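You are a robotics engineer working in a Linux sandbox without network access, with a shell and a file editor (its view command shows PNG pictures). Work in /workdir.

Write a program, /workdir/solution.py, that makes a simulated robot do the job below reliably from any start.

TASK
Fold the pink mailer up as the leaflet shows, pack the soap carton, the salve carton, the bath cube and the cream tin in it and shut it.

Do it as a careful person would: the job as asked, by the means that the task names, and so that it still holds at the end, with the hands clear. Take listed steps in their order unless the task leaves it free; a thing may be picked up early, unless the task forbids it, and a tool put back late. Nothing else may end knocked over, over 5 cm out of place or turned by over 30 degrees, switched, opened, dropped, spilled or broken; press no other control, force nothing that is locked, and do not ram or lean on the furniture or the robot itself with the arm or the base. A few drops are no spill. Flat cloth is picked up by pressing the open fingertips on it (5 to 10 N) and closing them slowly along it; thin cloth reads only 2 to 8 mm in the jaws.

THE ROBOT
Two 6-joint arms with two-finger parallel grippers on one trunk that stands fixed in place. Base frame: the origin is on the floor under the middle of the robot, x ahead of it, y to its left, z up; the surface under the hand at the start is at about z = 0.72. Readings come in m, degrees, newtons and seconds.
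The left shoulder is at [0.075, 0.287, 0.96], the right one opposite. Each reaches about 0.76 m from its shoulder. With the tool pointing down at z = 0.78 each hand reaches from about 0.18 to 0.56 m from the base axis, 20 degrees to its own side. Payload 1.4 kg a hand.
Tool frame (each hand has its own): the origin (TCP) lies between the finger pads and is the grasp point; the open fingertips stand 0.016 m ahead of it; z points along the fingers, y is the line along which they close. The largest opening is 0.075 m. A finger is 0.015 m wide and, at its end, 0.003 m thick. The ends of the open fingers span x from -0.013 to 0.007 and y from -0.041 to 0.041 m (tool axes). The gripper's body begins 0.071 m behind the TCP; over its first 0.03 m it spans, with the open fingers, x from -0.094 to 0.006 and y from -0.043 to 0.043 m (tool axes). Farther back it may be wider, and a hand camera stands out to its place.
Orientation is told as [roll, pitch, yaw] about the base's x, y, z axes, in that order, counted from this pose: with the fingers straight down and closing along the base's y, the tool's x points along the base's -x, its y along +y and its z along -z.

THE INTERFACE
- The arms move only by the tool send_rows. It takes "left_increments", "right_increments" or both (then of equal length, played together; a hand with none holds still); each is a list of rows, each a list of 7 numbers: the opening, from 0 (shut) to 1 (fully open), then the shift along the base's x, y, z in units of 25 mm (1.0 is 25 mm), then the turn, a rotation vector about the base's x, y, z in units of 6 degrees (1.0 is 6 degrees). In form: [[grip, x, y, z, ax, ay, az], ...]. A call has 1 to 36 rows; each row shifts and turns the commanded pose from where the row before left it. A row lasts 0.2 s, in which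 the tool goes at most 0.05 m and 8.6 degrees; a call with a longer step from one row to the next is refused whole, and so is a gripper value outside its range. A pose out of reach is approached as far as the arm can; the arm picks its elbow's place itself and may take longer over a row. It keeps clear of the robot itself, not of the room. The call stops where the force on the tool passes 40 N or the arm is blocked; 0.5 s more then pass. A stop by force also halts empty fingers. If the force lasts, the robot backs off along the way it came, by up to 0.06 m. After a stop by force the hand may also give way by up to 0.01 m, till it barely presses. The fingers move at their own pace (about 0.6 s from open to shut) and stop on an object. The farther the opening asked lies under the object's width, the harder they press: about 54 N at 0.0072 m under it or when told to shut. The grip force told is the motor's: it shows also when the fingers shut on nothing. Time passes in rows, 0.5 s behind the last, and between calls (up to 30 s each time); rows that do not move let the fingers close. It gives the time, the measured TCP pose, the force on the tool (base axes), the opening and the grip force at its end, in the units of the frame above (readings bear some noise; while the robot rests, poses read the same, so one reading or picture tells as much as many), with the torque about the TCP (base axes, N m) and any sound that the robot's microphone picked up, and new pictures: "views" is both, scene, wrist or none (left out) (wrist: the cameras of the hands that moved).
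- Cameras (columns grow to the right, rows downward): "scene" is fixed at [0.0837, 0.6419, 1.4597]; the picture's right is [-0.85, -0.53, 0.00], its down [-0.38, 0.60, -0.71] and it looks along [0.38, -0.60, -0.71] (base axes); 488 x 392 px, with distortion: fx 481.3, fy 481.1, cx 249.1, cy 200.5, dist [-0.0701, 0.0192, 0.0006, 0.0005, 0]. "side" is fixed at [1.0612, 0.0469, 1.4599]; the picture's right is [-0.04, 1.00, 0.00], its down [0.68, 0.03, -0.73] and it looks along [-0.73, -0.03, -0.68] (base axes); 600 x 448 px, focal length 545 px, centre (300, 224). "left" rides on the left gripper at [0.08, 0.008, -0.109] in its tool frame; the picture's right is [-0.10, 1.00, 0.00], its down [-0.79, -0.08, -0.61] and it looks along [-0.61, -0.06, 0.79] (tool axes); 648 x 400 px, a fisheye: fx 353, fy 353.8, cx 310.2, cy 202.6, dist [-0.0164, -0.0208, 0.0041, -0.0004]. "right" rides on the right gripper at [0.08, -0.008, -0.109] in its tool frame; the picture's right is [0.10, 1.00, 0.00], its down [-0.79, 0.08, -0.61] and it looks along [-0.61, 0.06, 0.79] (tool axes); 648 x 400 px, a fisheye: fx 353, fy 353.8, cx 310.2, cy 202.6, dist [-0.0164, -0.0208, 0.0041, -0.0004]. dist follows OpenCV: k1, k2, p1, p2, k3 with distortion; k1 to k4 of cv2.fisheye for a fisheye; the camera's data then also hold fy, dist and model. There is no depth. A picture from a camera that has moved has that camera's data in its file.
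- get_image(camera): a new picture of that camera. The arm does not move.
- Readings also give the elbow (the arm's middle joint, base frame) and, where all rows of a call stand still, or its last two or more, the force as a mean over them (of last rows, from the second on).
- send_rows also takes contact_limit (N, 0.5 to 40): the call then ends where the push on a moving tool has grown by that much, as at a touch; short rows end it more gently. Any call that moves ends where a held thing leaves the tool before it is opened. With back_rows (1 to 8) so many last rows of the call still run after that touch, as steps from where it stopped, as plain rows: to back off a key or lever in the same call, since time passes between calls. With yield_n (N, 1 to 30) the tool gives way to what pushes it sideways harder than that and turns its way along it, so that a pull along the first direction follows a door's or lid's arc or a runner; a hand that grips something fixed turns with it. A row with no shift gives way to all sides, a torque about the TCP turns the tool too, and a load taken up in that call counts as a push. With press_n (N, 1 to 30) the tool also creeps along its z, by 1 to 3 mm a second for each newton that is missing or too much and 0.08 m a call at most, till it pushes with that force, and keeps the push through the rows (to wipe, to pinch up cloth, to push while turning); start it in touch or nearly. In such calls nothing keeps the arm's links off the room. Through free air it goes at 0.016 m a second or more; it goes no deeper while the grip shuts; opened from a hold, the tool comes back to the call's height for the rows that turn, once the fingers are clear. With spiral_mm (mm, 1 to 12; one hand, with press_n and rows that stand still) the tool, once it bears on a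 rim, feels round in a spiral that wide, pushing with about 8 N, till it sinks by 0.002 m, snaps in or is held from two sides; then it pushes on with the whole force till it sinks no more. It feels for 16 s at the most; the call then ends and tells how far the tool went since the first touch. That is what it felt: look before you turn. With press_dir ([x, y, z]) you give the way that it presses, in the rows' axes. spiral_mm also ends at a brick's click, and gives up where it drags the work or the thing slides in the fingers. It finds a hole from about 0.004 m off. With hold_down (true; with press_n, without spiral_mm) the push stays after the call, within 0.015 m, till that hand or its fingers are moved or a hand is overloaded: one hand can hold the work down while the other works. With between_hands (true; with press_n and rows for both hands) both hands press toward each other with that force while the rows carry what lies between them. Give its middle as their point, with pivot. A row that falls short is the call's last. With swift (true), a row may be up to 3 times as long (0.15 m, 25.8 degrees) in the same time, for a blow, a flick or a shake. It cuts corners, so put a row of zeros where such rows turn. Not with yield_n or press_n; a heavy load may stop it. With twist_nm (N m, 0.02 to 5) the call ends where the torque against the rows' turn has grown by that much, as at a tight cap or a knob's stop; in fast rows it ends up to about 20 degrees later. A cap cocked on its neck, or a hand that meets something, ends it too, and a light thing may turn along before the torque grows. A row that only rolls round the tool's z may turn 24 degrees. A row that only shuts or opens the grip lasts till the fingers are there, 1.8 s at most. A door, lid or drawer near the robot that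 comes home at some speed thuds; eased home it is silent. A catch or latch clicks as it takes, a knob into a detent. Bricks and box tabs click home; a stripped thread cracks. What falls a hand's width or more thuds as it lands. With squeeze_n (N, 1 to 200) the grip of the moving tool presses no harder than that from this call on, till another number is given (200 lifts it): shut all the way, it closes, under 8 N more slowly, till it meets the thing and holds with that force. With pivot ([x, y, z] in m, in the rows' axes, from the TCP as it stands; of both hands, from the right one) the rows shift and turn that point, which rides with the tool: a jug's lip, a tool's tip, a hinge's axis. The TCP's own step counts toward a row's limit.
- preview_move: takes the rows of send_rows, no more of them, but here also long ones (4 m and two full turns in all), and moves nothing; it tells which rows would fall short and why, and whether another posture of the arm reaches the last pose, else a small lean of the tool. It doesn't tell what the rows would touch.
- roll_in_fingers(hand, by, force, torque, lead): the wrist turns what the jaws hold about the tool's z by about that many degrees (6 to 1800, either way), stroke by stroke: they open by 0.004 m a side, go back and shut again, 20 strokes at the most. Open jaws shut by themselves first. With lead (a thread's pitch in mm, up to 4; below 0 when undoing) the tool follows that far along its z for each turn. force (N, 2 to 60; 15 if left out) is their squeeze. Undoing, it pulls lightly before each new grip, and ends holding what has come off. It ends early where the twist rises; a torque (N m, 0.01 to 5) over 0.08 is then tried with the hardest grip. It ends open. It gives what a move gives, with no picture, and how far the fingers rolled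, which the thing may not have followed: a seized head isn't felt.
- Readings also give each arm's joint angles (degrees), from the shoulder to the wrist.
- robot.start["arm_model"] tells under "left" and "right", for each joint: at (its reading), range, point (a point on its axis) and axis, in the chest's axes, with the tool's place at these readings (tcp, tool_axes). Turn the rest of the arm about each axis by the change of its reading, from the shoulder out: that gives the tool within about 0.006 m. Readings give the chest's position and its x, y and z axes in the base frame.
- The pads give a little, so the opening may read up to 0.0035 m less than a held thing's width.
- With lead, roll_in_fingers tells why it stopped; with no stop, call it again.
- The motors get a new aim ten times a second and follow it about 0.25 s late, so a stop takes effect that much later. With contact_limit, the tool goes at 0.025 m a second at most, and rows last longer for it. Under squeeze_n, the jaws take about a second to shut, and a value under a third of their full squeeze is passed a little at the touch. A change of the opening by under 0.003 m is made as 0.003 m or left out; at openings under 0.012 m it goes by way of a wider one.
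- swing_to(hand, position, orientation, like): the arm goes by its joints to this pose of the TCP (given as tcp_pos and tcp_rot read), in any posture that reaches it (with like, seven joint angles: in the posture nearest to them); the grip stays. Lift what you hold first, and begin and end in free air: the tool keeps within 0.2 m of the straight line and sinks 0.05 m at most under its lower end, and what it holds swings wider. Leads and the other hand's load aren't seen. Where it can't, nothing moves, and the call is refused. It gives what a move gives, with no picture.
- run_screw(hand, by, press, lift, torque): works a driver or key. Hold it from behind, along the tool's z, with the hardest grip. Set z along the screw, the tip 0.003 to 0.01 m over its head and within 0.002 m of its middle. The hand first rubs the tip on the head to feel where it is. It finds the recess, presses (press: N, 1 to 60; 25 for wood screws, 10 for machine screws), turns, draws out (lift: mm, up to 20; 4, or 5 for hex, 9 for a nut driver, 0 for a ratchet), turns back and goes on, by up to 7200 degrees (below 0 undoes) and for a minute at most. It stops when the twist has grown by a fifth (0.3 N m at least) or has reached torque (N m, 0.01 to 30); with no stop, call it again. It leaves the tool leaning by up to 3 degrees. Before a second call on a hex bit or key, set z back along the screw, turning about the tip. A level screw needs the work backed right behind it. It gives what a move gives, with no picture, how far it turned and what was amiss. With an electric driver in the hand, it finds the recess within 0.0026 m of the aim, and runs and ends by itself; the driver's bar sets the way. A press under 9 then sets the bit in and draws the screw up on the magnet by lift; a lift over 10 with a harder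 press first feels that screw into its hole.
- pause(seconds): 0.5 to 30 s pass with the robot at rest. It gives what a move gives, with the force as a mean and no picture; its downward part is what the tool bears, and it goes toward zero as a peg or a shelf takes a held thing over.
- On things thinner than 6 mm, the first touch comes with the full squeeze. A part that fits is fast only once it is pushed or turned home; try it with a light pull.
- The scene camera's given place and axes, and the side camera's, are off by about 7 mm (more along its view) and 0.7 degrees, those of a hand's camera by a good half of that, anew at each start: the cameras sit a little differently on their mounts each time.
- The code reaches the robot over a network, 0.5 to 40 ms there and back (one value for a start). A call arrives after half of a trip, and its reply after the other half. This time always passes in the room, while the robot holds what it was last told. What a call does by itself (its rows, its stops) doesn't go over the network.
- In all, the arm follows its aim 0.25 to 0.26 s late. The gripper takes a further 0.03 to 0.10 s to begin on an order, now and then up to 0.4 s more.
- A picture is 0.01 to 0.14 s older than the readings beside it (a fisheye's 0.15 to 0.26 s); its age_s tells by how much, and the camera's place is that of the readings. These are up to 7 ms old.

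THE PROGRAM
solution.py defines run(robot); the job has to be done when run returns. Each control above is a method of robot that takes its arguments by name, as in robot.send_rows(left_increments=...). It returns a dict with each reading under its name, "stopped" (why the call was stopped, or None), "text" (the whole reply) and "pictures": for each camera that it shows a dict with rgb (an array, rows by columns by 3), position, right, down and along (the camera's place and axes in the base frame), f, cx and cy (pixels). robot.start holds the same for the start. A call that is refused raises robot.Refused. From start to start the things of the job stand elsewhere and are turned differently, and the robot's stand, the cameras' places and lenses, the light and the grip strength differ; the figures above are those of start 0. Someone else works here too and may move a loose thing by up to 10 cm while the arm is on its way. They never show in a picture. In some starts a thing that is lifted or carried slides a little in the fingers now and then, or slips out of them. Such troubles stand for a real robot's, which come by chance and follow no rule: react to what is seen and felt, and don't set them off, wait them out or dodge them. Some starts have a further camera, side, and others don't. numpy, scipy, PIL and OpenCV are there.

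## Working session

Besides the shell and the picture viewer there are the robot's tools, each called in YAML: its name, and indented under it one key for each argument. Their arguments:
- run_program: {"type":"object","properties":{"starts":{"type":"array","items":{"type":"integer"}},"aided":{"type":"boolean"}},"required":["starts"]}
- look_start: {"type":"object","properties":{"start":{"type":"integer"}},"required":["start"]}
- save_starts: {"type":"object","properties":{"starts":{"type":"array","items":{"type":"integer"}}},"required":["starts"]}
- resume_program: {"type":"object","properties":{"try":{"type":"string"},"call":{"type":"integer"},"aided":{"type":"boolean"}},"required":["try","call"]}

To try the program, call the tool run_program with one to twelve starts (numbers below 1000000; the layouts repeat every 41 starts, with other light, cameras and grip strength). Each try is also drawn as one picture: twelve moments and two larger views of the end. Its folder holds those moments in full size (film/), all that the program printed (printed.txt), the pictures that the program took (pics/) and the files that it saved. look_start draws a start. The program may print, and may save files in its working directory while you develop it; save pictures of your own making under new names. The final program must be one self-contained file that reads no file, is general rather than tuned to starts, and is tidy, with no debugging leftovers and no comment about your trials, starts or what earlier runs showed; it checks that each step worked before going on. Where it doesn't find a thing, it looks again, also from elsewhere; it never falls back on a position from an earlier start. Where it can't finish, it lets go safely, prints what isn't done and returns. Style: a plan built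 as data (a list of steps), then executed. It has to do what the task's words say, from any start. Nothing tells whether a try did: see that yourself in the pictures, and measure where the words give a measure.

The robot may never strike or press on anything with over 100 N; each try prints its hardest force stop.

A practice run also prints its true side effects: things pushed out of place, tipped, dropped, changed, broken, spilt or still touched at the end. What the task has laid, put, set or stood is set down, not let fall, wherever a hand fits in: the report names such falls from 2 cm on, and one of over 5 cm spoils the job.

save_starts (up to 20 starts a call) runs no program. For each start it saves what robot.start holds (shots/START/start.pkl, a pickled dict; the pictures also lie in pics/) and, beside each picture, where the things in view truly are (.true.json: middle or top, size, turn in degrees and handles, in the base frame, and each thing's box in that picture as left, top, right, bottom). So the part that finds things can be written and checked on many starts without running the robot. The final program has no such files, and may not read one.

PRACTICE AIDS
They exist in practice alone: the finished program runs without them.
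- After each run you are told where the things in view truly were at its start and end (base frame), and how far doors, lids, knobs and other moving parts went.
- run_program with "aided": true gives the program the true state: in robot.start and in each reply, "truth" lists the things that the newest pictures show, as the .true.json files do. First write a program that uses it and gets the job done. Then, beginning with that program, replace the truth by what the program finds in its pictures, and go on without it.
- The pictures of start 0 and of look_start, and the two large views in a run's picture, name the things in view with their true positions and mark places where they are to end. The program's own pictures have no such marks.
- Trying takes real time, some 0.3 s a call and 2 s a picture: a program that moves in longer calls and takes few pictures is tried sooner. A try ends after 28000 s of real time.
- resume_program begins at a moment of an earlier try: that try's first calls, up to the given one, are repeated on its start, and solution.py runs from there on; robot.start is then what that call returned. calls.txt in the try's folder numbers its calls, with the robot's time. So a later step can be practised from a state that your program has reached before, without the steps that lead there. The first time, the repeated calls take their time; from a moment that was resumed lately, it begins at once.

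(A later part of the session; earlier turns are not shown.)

```bash
cd /workdir; ls; wc -l dev/*.py; cat solution.py; cat dev/harness.py
```

```text
dev
dry.sh
pics
runs
shots
solution.py
start0
    34 dev/an.py
   278 dev/body.py
    17 dev/build.py
    38 dev/cal0.py
    24 dev/cal1.py
    42 dev/calib.py
    31 dev/cam.py
    56 dev/dry.py
    68 dev/fit0.py
   399 dev/folds.py
   113 dev/geo.py
   144 dev/harness.py
   337 dev/job.py
    67 dev/kin.py
   396 dev/lab.py
    11 dev/ls.py
    52 dev/maps.py
   107 dev/model.py
    16 dev/mont.py
    68 dev/off.py
    17 dev/parts.py
   332 dev/plan.py
   108 dev/rig.py
   246 dev/sight.py
   137 dev/things.py
    23 dev/vt.py
  3161 total
import sys; sys.path.insert(0,'/workdir/dev')
from harness import *
run=session(resume=('088_start3',6),stop=7,attempts=1,peek=5,within=('press_tabs',),cam='side scene')
# development harness: logs, saves states, resumes
import plan as P, job as J
from plan import *
import pickle,time,os,traceback,sys
np.set_printoptions(precision=1,suppress=True,linewidth=190)
def tname(k):
    k=k[12:];return k.replace('wall top','top').replace('lid wing','wing').replace(' flap','').replace(' wall','')
def short(k): return ''.join(w[0].upper() for w in k.split()[:-1])+k.split()[-1]
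G=np.eye(4)
def tpose(t): return G@on_table(t['centre'][0]*1000,t['centre'][1]*1000,t['yaw'])
def diff(a,b): return np.r_[(a-b)[:2,3],wrap(yaw_of(a)-yaw_of(b),90)]
def xy(a): return np.r_[a[:2,3],yaw_of(a)].round()
class Spy:
    def __init__(s,robot,n=0,drop=()):
        s.robot,s.n,s.truth,s.fresh,s.Refused,s.drop=robot,n,{},{},robot.Refused,drop
        s.start=dict(robot.start);s.start['pictures']={k:v for k,v in robot.start.get('pictures',{}).items() if k not in drop}
        s.t=robot.start.get('t',0);s.note(robot.start);s.log=[];s.job=None;s.pics=0
    def note(s,r):
        s.t=r.get('t',s.t)
        for t in r.get('truth') or []: s.truth[t['name']]=t;s.fresh[t['name']]=s.n
    peek=0;shown={}
    def send_rows(s,**k):
        call=s.__getattr__('send_rows');keys=[x for x in k if x.endswith('_increments')];n=len(k[keys[0]])
        where=[x.name for x in traceback.extract_stack()]
        if not s.peek or 'travel' in where or not any(w in where[-7:] for w in s.within): return call(**k)
        heard=None
        for a in range(0,n,s.peek):
            r=call(**dict(k,**{x:k[x][a:a+s.peek] for x in keys}));heard=r.get('heard') or heard
            o=f"    {s.n} {s.log[-1]['where'].split('/')[-1]} {min(n,a+s.peek)}/{n}"
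            [s.get_image(camera=c) for c in s.cam.split()];m=s.truth.get('pink mailer');M=s.job.mailer.pose
            for x in keys:
                h=copy.copy(s.job.body.hands[x.split('_')[0]]);h.read(r);mi=np.diag([h.side,1,1,1])
                o+=f" {h.name[0]} {(mi@inverse(M)@h.pose)[:3,3]} w {h.width:.1f}"+(f" N {r[h.name+'_grasp_force']:.0f}" if r[h.name+'_grasp_force']>2 else '')
            if m:
                D=inverse(M)@tpose(m);D=np.r_[D[:2,3],yaw_of(D)]
                if np.abs(D-s.shown.get('box',0)).max()>1.5: o+=f' BOX {D.round()}';s.shown['box']=D
                if m['tilt']>1: o+=f" tilt {m['tilt']}"
            ch={c:v for c,v in s.angles().items() if abs(v-s.shown.get(c,0))>=2};s.shown.update(ch)
            print(o,*[f'{short(c)} {v:.0f}' for c,v in ch.items()])
            if r['stopped']:
                r=dict(r,stopped=re.sub(r'row (\d+)',lambda m:f'row {int(m[1])+a}',r['stopped']));break
        return dict(r,heard=heard) if heard else r
    def __getattr__(s,name):
        def call(**k):
            r=getattr(s.robot,name)(**k);s.n+=1;s.note(r);s.pics+=len(r.get('pictures',{}))
            f=[x for x in traceback.extract_stack() if x.filename.endswith(('folds.py','plan.py'))]
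            where='/'.join(f'{x.name}:{x.lineno}' for x in f[-2:])
            s.log.append(dict({a:b for a,b in r.items() if a not in('pictures','text')},n=s.n,call=name,where=where,args=k,
                M=s.job.mailer and s.job.mailer.pose,goal={h.name:(h.goal,h.force,h.aim,h.wanted,h.way,h.opening) for h in s.job.body.hands.values()},A=s.job.mailer and s.job.mailer.angles))
            for x in r:
                if not x.startswith(('left','right','chest')) and x not in ('t','text','truth','pictures','stops so far') and not x.startswith('stopped ') and r[x]: print(f'   !! {s.n} {where} {x}: {str(r[x])[:90]}')
            return r
        return call
    def show(s,tag,side,names,cams='scene side left right'):
        [s.get_image(camera=c) for c in cams.split() if c in s.start['pictures']];job=s.job;F={tname(k):s.n-v for k,v in s.fresh.items()};A=s.angles()
        m=s.truth['pink mailer'];D=inverse(job.mailer.pose)@tpose(m)
        print('   ',s.n,tag,*[f'{short(k)} {A[k]}'+('' if F[k]<len(cams.split()) else '?') for k in map(side.crease,names)],'w',round(side.hand.width,1),round(job.body.reply[side.name+'_grasp_force']),(side.mirror@inverse(job.mailer.pose)@side.hand.pose)[:3,3],'box',xy(D),m['tilt'])
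    def angles(s): return {tname(k):t['now'] for k,t in s.truth.items() if 'now' in t}
def pack_view(v):
    p=dict(v.picture);p['rgb']=cv2.imencode('.png',p['rgb'])[1].tobytes();return dict(picture=p,pose=v.pose,doubt=v.doubt,balls=v.balls,hand=v.hand and v.hand.name)
def unpack_view(d):
    p=dict(d['picture']);p['rgb']=cv2.imdecode(np.frombuffer(p['rgb'],np.uint8),1);return View(p,d['pose'],d['doubt'],d['balls'],d['hand'])
def lite(t): return t and (t.name,t.pose,t.angles)
def heavy(t): return t and Thing(t[0],FORMS.get(t[0],BLANK),t[1],t[2])
def state_of(job):
    d=dict(job.__dict__);d.pop('robot');b=copy.copy(job.body);b.robot=None;b.reply=None;d['body']=b
    d['mailer']=lite(job.mailer);d['items']={k:lite(v) for k,v in job.items.items()};return d
def job_of(d,robot):
    job=Job.__new__(Job);job.__dict__.update(d);job.robot=job.body.robot=robot
    job.mailer=heavy(d['mailer']);job.items={k:heavy(v) for k,v in d['items'].items()};return job
def instrument(spy):
    os.makedirs('looks',exist_ok=True);last={}
    init=View.__init__
    def vinit(s,picture,pose,doubt,balls=(),hand=None): init(s,picture,pose,doubt,balls,hand);s.balls=balls
    View.__init__=vinit
    views0=Job.views;seen={}
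    def views(s,hands): seen['v']=views0(s,hands);return seen['v']
    Job.views=views
    look0=Job.look
    def look(s,hands,loose=(),*a,**k):
        before=s.mailer;t0=time.process_time()
        try: return look0(s,hands,loose,*a,**k)
        finally:
            A=spy.angles();m=spy.truth.get('pink mailer')
            pickle.dump(dict(views=[pack_view(v) for v in seen['v']],before=lite(before),after=lite(s.mailer),loose=loose,truth=spy.truth,G=G),open(f'looks/{spy.n:04d}.pkl','wb'))
            o=f'  {spy.n} look {"".join(h.name[0] for h in hands)} at {xy(s.mailer.pose)} moved {diff(s.mailer.pose,before.pose)}'
            if m: o+=f' ERR {diff(s.mailer.pose,tpose(m))}'+(f' tilt {m["tilt"]}' if m['tilt']>1 else '')
            o+=''.join(f' {short(c)} {s.mailer.angles[c]:.0f}'+(f'({A[c]:.0f})' if c in A else '') for c in loose)
            ch={c:a for c,a in A.items() if abs(a-last.get(c,0))>=5 and c not in loose};last.update(ch);last.update({c:A[c] for c in loose if c in A})
            if ch: o+=' |'+''.join(f' {short(c)} {a:.0f}~{s.mailer.angles[c]:.0f}' for c,a in ch.items())
            print(o)
    Job.look=look
    def loud(name):
        f=getattr(P,name)
        def g(job,*a,**k):
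            print(f'  {spy.n} {name}',*[xy(x) if np.shape(x)==(4,4) else getattr(x,'name',x) for x in a if np.ndim(x)==0 or np.shape(x)==(4,4)])
            try: return f(job,*a,**k)
            finally:
                if name=='pick_up':
                    t=spy.truth.get(a[1]);print('    item',xy(job.items[a[1]].pose),t and diff(job.items[a[1]].pose,tpose(t)),'w',round(a[0].width,1))
        setattr(P,name,g)
    for n in ('drag','set_aside','pick_up'): loud(n)
def session(resume=None,stop=None,drop=(),hook=None,peek=0,within=(),cam='side',attempts=None):
    """resume=(run folder prefix, step index); stop=last step index"""
    def run(robot):
        import glob
        t0=time.time();index=0;plan=None;real=sys.stdout;sys.stdout=open('out.txt','w',buffering=1)
        if resume:
            cands=[(pickle.load(open(f'/workdir/runs/{a}/state_{b:02d}.pkl','rb')),a,b) for a,b in (resume if isinstance(resume,list) else [resume])]
            S,a,index=min(cands,key=lambda c:sum(np.abs(h.arm.joints(tool_pose(robot.start,h.name))-h.joints).sum() for h in c[0]['job']['body'].hands.values()));print('resumed',a,index)
            spy=Spy(robot,S['n'],drop);spy.truth=S['truth'];G[:]=S.get('G',G);job=job_of(S['job'],spy)
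            spy.start['pictures']=S['lenses'];spy.job=job;instrument(spy)
            plan=rebuild(job,S['plan'])
        else:
            spy=Spy(robot,0,drop);job=Job(spy);spy.job=job;instrument(spy)
        spy.peek,spy.within,spy.cam=peek,within,cam
        if attempts: P.ATTEMPTS=attempts
        try:
            if not resume:
                plan=prepare(job);m=spy.truth.get('pink mailer')
                print('bearings',spy.n,round(spy.t),xy(job.mailer.pose),m and diff(job.mailer.pose,tpose(m)),'table',job.near,job.far,job.right,job.left,list(job.fixed))
                if m: G[:]=job.mailer.pose@inverse(tpose(m))
                print('  items',*[f'{xy(i.pose)}'+(f'{diff(i.pose,tpose(spy.truth[k]))}' if k in spy.truth else '') for k,i in job.items.items()])
                print('  plan',*[f'{xy(st.stance)} {st.steps[0].side}' for st,sp in plan if sp is st.steps[0]])
            if hook: return hook(job,plan,spy)
            while index<len(plan) and (stop is None or index<=stop):
                save(job,spy,plan,index)
                print(f'[{index}] call {spy.n} t {spy.t:.0f} real {time.time()-t0:.0f}: {plan[index][1].title} ({plan[index][1].side})')
                carry_out(job,*plan[index]);index+=1
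            save(job,spy,plan,index)
        except Trouble as e: print('STOPPED',e);job.let_go()
        except Exception: traceback.print_exc(file=sys.stdout)
        finally:
            pickle.dump(spy.log,open('log.pkl','wb'));print(f'end [{index}] call {spy.n} t {spy.t:.0f} real {time.time()-t0:.0f} cpu {time.process_time():.0f} pics {spy.pics}')
            sys.stdout=real;print(*[l for l in open('out.txt') if not l.startswith((' ','[','bear'))][-6:],sep='')
    return run
def save(job,spy,plan,index):
    lenses={k:{a:b for a,b in p.items() if a!='rgb'} for k,p in spy.start['pictures'].items()}
    pickle.dump(dict(job=state_of(job),n=spy.n,G=G,truth=spy.truth,lenses=lenses,plan=[(st.stance,sp.title,sp.side) for st,sp in plan]),open(f'state_{index:02d}.pkl','wb'))
def rebuild(job,saved):
    out=[];k=0
    for ways in stage_options(job):
        steps=next((w for w in ways if w[0].side==saved[k][2]),ways[0]);st=Stage(saved[k][0],steps);out+=[(st,s) for s in steps];k+=len(steps)
    return out
```

```bash
cd /workdir/dev; cat geo.py kin.py body.py
```

```text
import collections
import contextlib
import copy
import functools
import itertools
import math
import re
import cv2
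import numpy as np
from scipy.spatial.transform import Rotation

# ---------------------------------------------------------------- geometry
# Lengths are in millimetres and angles in degrees throughout.

DOWN = np.diag([-1.0, 1.0, -1.0])
X, Y, Z = np.eye(3)


def unit(v):
    v = np.asarray(v, float)
    return v / (np.linalg.norm(v, axis=-1, keepdims=True) + 1e-12)


def turn(vector):
    """Rotation matrix of a rotation vector."""
    return cv2.Rodrigues(np.radians(np.asarray(vector, float)))[0]


def turn_of(matrix):
    return Rotation.from_matrix(matrix).as_rotvec(degrees=True)


def frame(rotation=np.eye(3), origin=(0, 0, 0)):
    pose = np.eye(4)
    pose[:3, :3], pose[:3, 3] = rotation, origin
    return pose


def inverse(pose):
    return frame(pose[:3, :3].T, -pose[:3, :3].T @ pose[:3, 3])


def carry(pose, points):
    return np.asarray(points, float) @ pose[:3, :3].T + pose[:3, 3]


def about(point, vector):
    """The rigid motion that turns about an axis through a point."""
    rotation, point = turn(vector), np.asarray(point, float)
    return frame(rotation, point - rotation @ point)


def nudge(six):
    return frame(turn(six[3:6]), six[:3])


def blend(a, b, share):
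    rotation = turn(share * turn_of(b[:3, :3] @ a[:3, :3].T)) @ a[:3, :3]
    return frame(rotation, a[:3, 3] + share * (b[:3, 3] - a[:3, 3]))


def offset(a, b, radius=100):
    """How far apart two poses are, at that distance from their origins."""
    return np.linalg.norm((a - b)[:3, 3]) + radius * np.radians(np.linalg.norm(turn_of(a[:3, :3] @ b[:3, :3].T)))


def wrap(angle, period=360.0):
    return (angle + period / 2) % period - period / 2


def camera_pose(picture):
    u, _, vt = np.linalg.svd(np.array([picture['right'], picture['down'], picture['along']], float).T)
    return frame(u @ vt, 1000 * np.asarray(picture['position'], float))


def project(picture, pose, points):
    """Pixels of points for a camera at that pose; NaN where they cannot be seen."""
    p = (np.asarray(points, float) - pose[:3, 3]) @ pose[:3, :3]
    k = picture.get('dist')
    radius = np.hypot(p[..., 0], p[..., 1]) + 1e-9
    angle = np.arctan2(radius, p[..., 2])
    if picture.get('model') == 'fisheye':
        a = np.minimum(angle, 1.45)
        s = a * a
        scale = a * (1 + s * (k[0] + s * (k[1] + s * (k[2] + s * k[3])))) / radius
        x, y = p[..., 0] * scale, p[..., 1] * scale
    else:
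        scale = np.tan(np.minimum(angle, 0.95)) / radius
        x, y = p[..., 0] * scale, p[..., 1] * scale
        if k is not None:
            s = x * x + y * y
            gain = 1 + s * (k[0] + s * (k[1] + s * k[4]))
            x, y = (x * gain + 2 * k[2] * x * y + k[3] * (s + 2 * x * x),
                    y * gain + k[2] * (s + 2 * y * y) + 2 * k[3] * x * y)
    return np.stack([picture['f'] * x + picture['cx'], picture.get('fy', picture['f']) * y + picture['cy']], -1)


def rays(picture, pose, pixels):
    """Directions of the lines of sight through pixels."""
    pixels = np.asarray(pixels, float).reshape(-1, 1, 2)
    lens = np.array([[picture['f'], 0, picture['cx']], [0, picture.get('fy', picture['f']), picture['cy']], [0, 0, 1]])
    k = picture.get('dist')
    if picture.get('model') == 'fisheye':
        flat = cv2.fisheye.undistortPoints(pixels, lens, np.asarray(k, float))
    else:
        flat = cv2.undistortPoints(pixels, lens, None if k is None else np.asarray(k, float))
    flat = flat.reshape(-1, 2)
    return unit(np.c_[flat, np.ones(len(flat))]) @ pose[:3, :3].T


def sample(image, pixels, border=0):
    pixels = np.asarray(pixels, np.float32)
    return cv2.remap(image, pixels[..., 0], pixels[..., 1], cv2.INTER_LINEAR, borderValue=border)
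from geo import *

# ---------------------------------------------------------------- the arms


class Arm:
    """Kinematics of one arm, from the model that the robot gives."""

    def __init__(self, model, chest):
        moving = [i for i, (low, high) in enumerate(model['range']) if high > low]
        self.moving = moving
        self.limits = np.array(model['range'], float)[moving]
        self.axes = unit(np.array(model['axis'], float)[moving])
        self.points = 1000 * (np.array(model['point'], float)[moving] + chest)
        self.home = np.array(model['at'], float)[moving]
        u, _, vt = np.linalg.svd(np.array(model['tool_axes'], float).T)
        self.tool = frame(u @ vt, 1000 * (np.array(model['tcp'], float) + chest))
        base, shoulder, elbow, wrist, yoke, flange = self.points
        centre = flange + self.axes[5] * ((yoke - flange) @ self.axes[5])
        self.centre = carry(inverse(self.tool), centre)
        self.lengths = [np.linalg.norm(b - a) for a, b in ((shoulder, elbow), (elbow, wrist), (wrist, centre))]
        self.offset = np.linalg.norm((shoulder - base)[:2])
        self.zero = np.zeros(6)
        self.zero = self.home - self.joints(self.tool)

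    def chain(self, joints):
        """The tool's pose, and each joint's point and axis."""
        motion, points, axes = np.eye(4), [], []
        for point, axis, angle in zip(self.points, self.axes, joints - self.home):
            points.append(carry(motion, point))
            axes.append(motion[:3, :3] @ axis)
            motion = motion @ about(point, axis * angle)
        return motion @ self.tool, np.array(points), np.array(axes)

    def joints(self, pose):
        """Joint angles for a tool pose; None where the arm is too short."""
        upper, fore, link = self.lengths
        centre = carry(pose, self.centre) - [*self.points[0, :2], self.points[1, 2]]
        heading = math.atan2(centre[1], centre[0])
        out = np.array([math.cos(heading), math.sin(heading), 0.0])
        across = np.array([-out[1], out[0], 0.0])
        along = pose[:3, 2]
        pitch = math.atan2(along @ out, along[2]) % (2 * math.pi)
        r = centre @ out - self.offset - link * math.sin(pitch)
        h = centre[2] - link * math.cos(pitch)
        cosine = (r * r + h * h - upper ** 2 - fore ** 2) / (2 * upper * fore)
        if abs(cosine) > 1:
            return None
        bend = math.acos(cosine)
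        lift = math.atan2(r, h) - math.atan2(fore * math.sin(bend), upper + fore * math.cos(bend))
        hinge = out * math.cos(pitch) - Z * math.sin(pitch)
        side = self.axes[0, 2]
        angles = [side * heading, lift, bend, pitch - lift - bend, -side * math.asin(along @ across),
                  side * math.atan2(-pose[:3, 1] @ hinge, pose[:3, 0] @ hinge)]
        return np.degrees(angles) + self.zero

    def margin(self, joints):
        """How many degrees the joints keep from their limits, or steps of 2 mm the arm from its full length."""
        if joints is None:
            return -90.0
        spare = sum(self.lengths[:2]) * (1 - math.cos(math.radians(joints[2] - self.zero[2]) / 2))
        return min(*(joints - self.limits[:, 0]), *(self.limits[:, 1] - joints), spare / 2)


def tool_pose(reading, hand):
    rotation = Rotation.from_euler('xyz', reading[hand + '_tcp_rot'], degrees=True).as_matrix()
    return frame(rotation @ DOWN, 1000 * np.array(reading[hand + '_tcp_pos']))
from kin import *
from scipy.spatial import cKDTree
from scipy.spatial.distance import cdist

# ---------------------------------------------------------------- moving the hands
# Poses are those of the point between the fingers' ends, with the tool's axes, in
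# the world: the base's frame, raised to the table.

HANDS = ('left', 'right')
TABLE = frame(origin=(0, 0, 720))
TIPS = frame(origin=(0, 0, 15.5))
OPEN = 75.0
TRUNK = np.array([155.0, 131.0])
STIFFNESS = np.array([78.0, 78.0, 78.0, 10.0, 10.0, 10.0])
FRICTION = np.array([0.25, 0.76, 0.28, 0.15, 0.34, 0.35])


FINGER = np.array([(0, -6, 6, 2.5), (15, -19, 7, 5), (35, -37, 8, 10), (50, -53, 9, 17), (63, -84, 10, 28)], float)


class Trouble(Exception):
    """A step did not go as planned."""


def block(*spans, step=14.0):
    """Points on the faces of a box."""
    axes = [np.linspace(a, b, math.ceil((b - a) / step) + 1) for a, b in spans]
    grid = np.stack(np.meshgrid(*axes), -1).reshape(-1, 3)
    return grid[np.any([(grid[:, i] == a) | (grid[:, i] == b) for i, (a, b) in enumerate(spans)], 0)]


def finger_points(opening):
    points = []
    for depth in (0, 7, 15, 25, 35, 43, 50, 57, 63):
        low, high, thick = (np.interp(depth, FINGER[:, 0], FINGER[:, i]) for i in (1, 2, 3))
        for x in np.linspace(low, high, 3 + depth // 15):
            points += [(x, s * (opening / 2 + y), -depth) for s in (1, -1) for y in (0, thick)]
    return np.array(points)


@functools.lru_cache(maxsize=None)
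def hand_shape(opening, side):
    """Balls (x, y, z, radius) that stand for the gripper, in the frame of its tips."""
    wide = 30 + opening / 2
    points = np.concatenate([finger_points(opening), block((-94, 10), (-wide, wide), (-80, -68), step=20),
                             block((-94, 6), (-43, 43), (-102, -80), step=20)])
    balls = [(-44, 0, -depth, 31) for depth in (120, 140, 160, 185)] + [(-80, 0, -112, 18), (86, -8 * side, -138, 19)]
    balls += [(x, -8 * side, -138, 7) for x in range(-10, 70, 10)]
    return np.concatenate([np.c_[points, np.zeros(len(points))], balls])


def gap(first, second):
    return (cdist(first[:, :3], second[:, :3]) - first[:, 3:] - second[:, 3]).min()


def trunk_gap(shape):
    """What is left of the room that the robot keeps between an arm and its own trunk."""
    beyond = shape[:, [0, 2]] - TRUNK
    return (np.linalg.norm(np.maximum(beyond, 0), axis=1) + np.minimum(beyond.max(1), 0) - shape[:, 3]).min() - 12


class Hand:
    """One arm with what is known of its errors, and what it was last told."""

    def __init__(self, name, start):
        self.name = name
        self.side = 1 if name == 'right' else -1
        self.arm = Arm(start['arm_model'][name], np.array(start['chest position']))
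        self.mount = inverse(tool_pose(start, name) @ TIPS) @ camera_pose(start['pictures'][name])
        self.way = np.zeros(6)
        self.force = np.zeros(6)
        self.set_errors(np.zeros(18))
        self.read(start)
        self.aim = tool_pose(start, name)
        self.goal, self.opening = self.pose, min(OPEN, self.width)
        self.wanted = self.joints

    def set_errors(self, errors):
        """Offsets of the joints, of the camera on the hand and of the arm's foot: six numbers each."""
        self.errors = errors
        self.offsets = errors[:6] * [0, 1, 1, 1, 1, 1]
        foot = frame(origin=self.arm.points[0])
        self.base = inverse(TABLE) @ foot @ nudge(errors[12:]) @ inverse(foot)
        self.camera = self.mount @ nudge(errors[6:12])

    def read(self, reply):
        self.joints = self.arm.joints(tool_pose(reply, self.name))
        self.width = 1000 * reply[self.name + '_grip_width']
        self.felt = np.array(reply[self.name + '_contact_force'])

    def pose_at(self, joints):
        return self.base @ self.arm.chain(joints + self.offsets)[0] @ TIPS

    @property
    def pose(self):
        return self.pose_at(self.joints)

    @property
    def grip(self):
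        return min(1.0, max(0.0, float(self.opening) / OPEN))

    def joints_for(self, pose):
        joints = self.arm.joints(inverse(self.base) @ pose @ inverse(TIPS))
        return None if joints is None else joints - self.offsets

    def margin(self, pose):
        return self.arm.margin(self.joints_for(pose))

    def shape(self, pose, opening):
        """Balls that stand for the hand and its arm, in the world."""
        hand = hand_shape(2 * round(float(opening) / 2), self.side)
        tool, points, axes = self.arm.chain(self.joints_for(pose) + self.offsets)
        _, shoulder, elbow, wrist, yoke, _ = carry(self.base, points)
        centre = carry(self.base @ tool, self.arm.centre)
        links = [np.c_[np.linspace(shoulder, elbow, 8), np.full(8, 36)], np.c_[np.linspace(elbow, wrist, 9), np.full(9, 36)],
                 [(*wrist, 45), (*(centre + 65 * unit(yoke - centre)), 37), (*(wrist + centre) / 2, 36)]]
        return np.concatenate([np.c_[carry(pose, hand[:, :3]), hand[:, 3]], *links])

    def levers(self, joints):
        """The joints' torques for a unit push of the tips along, and a unit twist about, each of the world's axes."""
        tool, points, axes = self.arm.chain(joints)
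        return np.c_[np.cross(axes, (tool @ TIPS)[:3, 3] - points) / 1000, axes]

    def lacking(self):
        """The further push at the tips that would make up for the joints' lag."""
        give = np.degrees(self.levers(self.joints)[:, :3] / STIFFNESS[:, None])
        return np.linalg.solve(give.T @ give + 0.004 * np.eye(3), give.T @ (self.wanted - self.joints))

    def aim_for(self, pose, opening, force):
        """What to tell the arm to bring the tips to a pose and push there: led ahead by the joints' friction and give."""
        joints = self.joints_for(pose)
        self.way = np.clip(self.way + (joints - self.wanted) / 0.03, -1, 1)
        lead = FRICTION * self.way + np.degrees(self.levers(joints) @ force / STIFFNESS)
        self.wanted, self.goal, self.opening, self.force = joints, pose, opening, force
        return self.arm.chain(joints + lead)[0], self.grip

    def step_to(self, aim):
        """The shift and turn to a new aim, in the units of a row."""
        step = np.r_[(aim - self.aim)[:3, 3] / 25, turn_of(aim[:3, :3] @ self.aim[:3, :3].T) / 6]
        self.aim = aim
        return step


class Body:
    """Both hands."""

    clicks, draw = 0, np.random.default_rng(0)  #OLD

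    def __init__(self, robot):
        self.robot = robot
        self.hands = {name: Hand(name, robot.start) for name in HANDS}
        self.left, self.right = self.hands.values()
        self.reply, self.clicks, self.draw = robot.start, 0, np.random.default_rng(0)

    def lay_out(self, paths, speed):
        """Cuts paths of (pose, opening, force) into steps of one row, the same number for each hand."""
        steps = {hand: [(hand.goal, hand.opening, hand.force)] for hand in paths}
        for index in range(max(map(len, paths.values()))):
            legs, count = {}, 1
            for hand, path in paths.items():
                begin = steps[hand][-1]
                point = path[index] if index < len(path) else begin
                point = point if isinstance(point, tuple) else (point,)
                end = tuple(old if new is None else np.asarray(new, float)
                            for old, new in zip(begin, point + (None, None)))
                far = np.linalg.norm((end[0] - begin[0])[:3, 3]) / speed
                round_ = np.linalg.norm(turn_of(end[0][:3, :3] @ begin[0][:3, :3].T)) / min(8.0, 2 + speed / 4)
                count = max(count, math.ceil(max(far, round_, np.linalg.norm((end[2] - begin[2]) * [1, 1, 1, 5, 5, 5]) / 4)))
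                legs[hand] = begin, end
            for hand, (begin, end) in legs.items():
                for share in np.arange(1, count + 1) / count:
                    steps[hand].append((blend(begin[0], end[0], share), begin[1] + share * (end[1] - begin[1]),
                                        begin[2] + share * (end[2] - begin[2])))
        return {hand: list_[1:] for hand, list_ in steps.items()}

    def check(self, steps):
        """Raises where a hand would not reach, or the arms would meet."""
        for hand, list_ in steps.items():
            for pose, opening, _ in list_:
                if hand.margin(pose) < 1 or trunk_gap(hand.shape(pose, opening)) < 0:
                    raise Trouble(f'the {hand.name} hand cannot reach {pose[:3, 3].round()}')
        shapes = {hand: hand.shape(hand.goal, hand.opening) for hand in self.hands.values()}
        least = min(8.0, gap(*shapes.values()) - 1)
        for index in range(len(next(iter(steps.values())))):
            shapes.update({hand: hand.shape(*list_[index][:2]) for hand, list_ in steps.items()})
            if gap(*shapes.values()) < least:
                raise Trouble('the arms would meet')

    def move(self, paths, speed=30.0, wait=0, **options):
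        steps = self.lay_out(paths, speed)
        self.check(steps)
        aims = [{hand: hand.aim_for(*step) for hand, step in zip(steps, together)} for together in zip(*steps.values())]
        aims += aims[-1:] * wait
        idle = {hand: (hand.aim, hand.grip) for hand in self.hands.values() if hand not in paths}
        for _ in range(6):
            aims = self.play(aims, options)
            if not aims:
                return
            if idle:
                self.play([idle], {})
        raise Trouble('the fingers keep catching on something')

    def play(self, aims, options):
        """Sends the aims as rows. Gives those that are left if the fingers' loss of a passing touch has stopped them."""
        rows = []
        for index, together in enumerate(aims):
            new = {hand: (grip, hand.step_to(aim)) for hand, (aim, grip) in together.items()}
            parts = math.ceil(max(max(np.linalg.norm(step[:3]) / 1.95, np.linalg.norm(step[3:]) / 1.4, 1e-9)
                                  for _, step in new.values()))
            rows += [(index, {hand: [grip, *(step / parts).tolist()] for hand, (grip, step) in new.items()})] * parts
        for first in range(0, len(rows), 36):
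            call = rows[first:first + 36]
            reply = self.robot.send_rows(views='none', **options,
                                         **{hand.name + '_increments': [row[hand] for _, row in call] for hand in aims[0]})
            self.take(reply)
            if reply['stopped'] or any('out of reach' in key for key in reply):
                halted = list(self.hands.values() if reply['stopped'] else aims[0])
                for hand in halted:
                    hand.aim = tool_pose(reply, hand.name)
                lost = re.search(r'row (\d+).*held thing left', str(reply['stopped']))
                index = call[min(int(lost[1]), len(call)) - 1][0] if lost else None
                if lost and all(grip > 0 or hand.width > 1.2 for hand, (_, grip) in aims[index].items()):
                    return aims[index:]
                for hand in halted:
                    hand.goal, hand.wanted, hand.force = hand.pose, hand.joints, np.zeros(6)
                raise Trouble(f'a move was stopped: {reply["stopped"] or "out of reach"}')
        return []

    def route(self, hand, poses):
        """Poses along a way through these, on which the joints turn evenly; None where one is out of reach."""
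        if min(map(hand.margin, poses)) < 1:
            return None
        way = []
        for a, b in zip(poses, poses[1:]):
            first, last = hand.joints_for(a), hand.joints_for(b)
            count = math.ceil(max(np.linalg.norm((b - a)[:3, 3]) / 30, np.abs(last - first).max() / 6, 1e-9))
            way += [hand.pose_at(first + share * (last - first)) for share in np.arange(1, count + 1) / count] + [b]
        return way

    def room(self, hand, pose, opening, things):
        """How far the hand and its arm keep from the things, the table, the trunk and the other arm."""
        shape = hand.shape(pose, opening)
        other = self.left if hand is self.right else self.right
        near = things.query(shape[:, :3], distance_upper_bound=100)[0]
        return min((near - shape[:, 3]).min(), (shape[:, 2] - shape[:, 3]).min(), trunk_gap(shape), pose[0, 3] - TRUNK[0] - 15,
                   gap(shape, other.shape(other.goal, other.opening)) - 6)

    def find_way(self, hand, pose, opening, points):
        """A clear way to a pose: straight, over the top, or round by poses drawn at random."""
        def raised(base, height, aside=0):
            return frame(base[:3, :3], [base[0, 3], base[1, 3] - hand.side * aside, max(height, base[2, 3])])

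        def detours():
            yield []
            for aside in (0, 60, 120):
                for height in (70, 110, 150, 200):
                    yield [raised(here, height, aside), raised(pose, height, aside)]
            for _ in range(150):
                yield [frame(turn(draw.normal(0, 12, 3)) @ end[:3, :3], end[:3, 3] + draw.normal([-30, -40 * hand.side, 60], 45))
                       for end in (here, pose)]

        if hand.margin(pose) < 1:
            raise Trouble(f'the {hand.name} hand cannot reach {pose[:3, 3].round()}')
        here, things, draw = hand.goal, cKDTree(points), self.draw
        ends = [(end, self.room(hand, end, opening, things) - 1.5) for end in (here, pose)]
        for between in detours():
            way = self.route(hand, [here, *between, pose])
            if way and all(self.room(hand, step, opening, things) >= min(
                    18, *(room + np.linalg.norm((step - end)[:3, 3]) / 8 for end, room in ends))
                    for step in way[len(way) // 2::4] + way):
                return way
        raise Trouble(f'no clear way for the {hand.name} hand to {pose[:3, 3].round()}')

    def take(self, reply):
        self.reply = reply
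        self.clicks += str(reply.get('heard')).count('click')
        for hand in self.hands.values():
            hand.read(reply)
```

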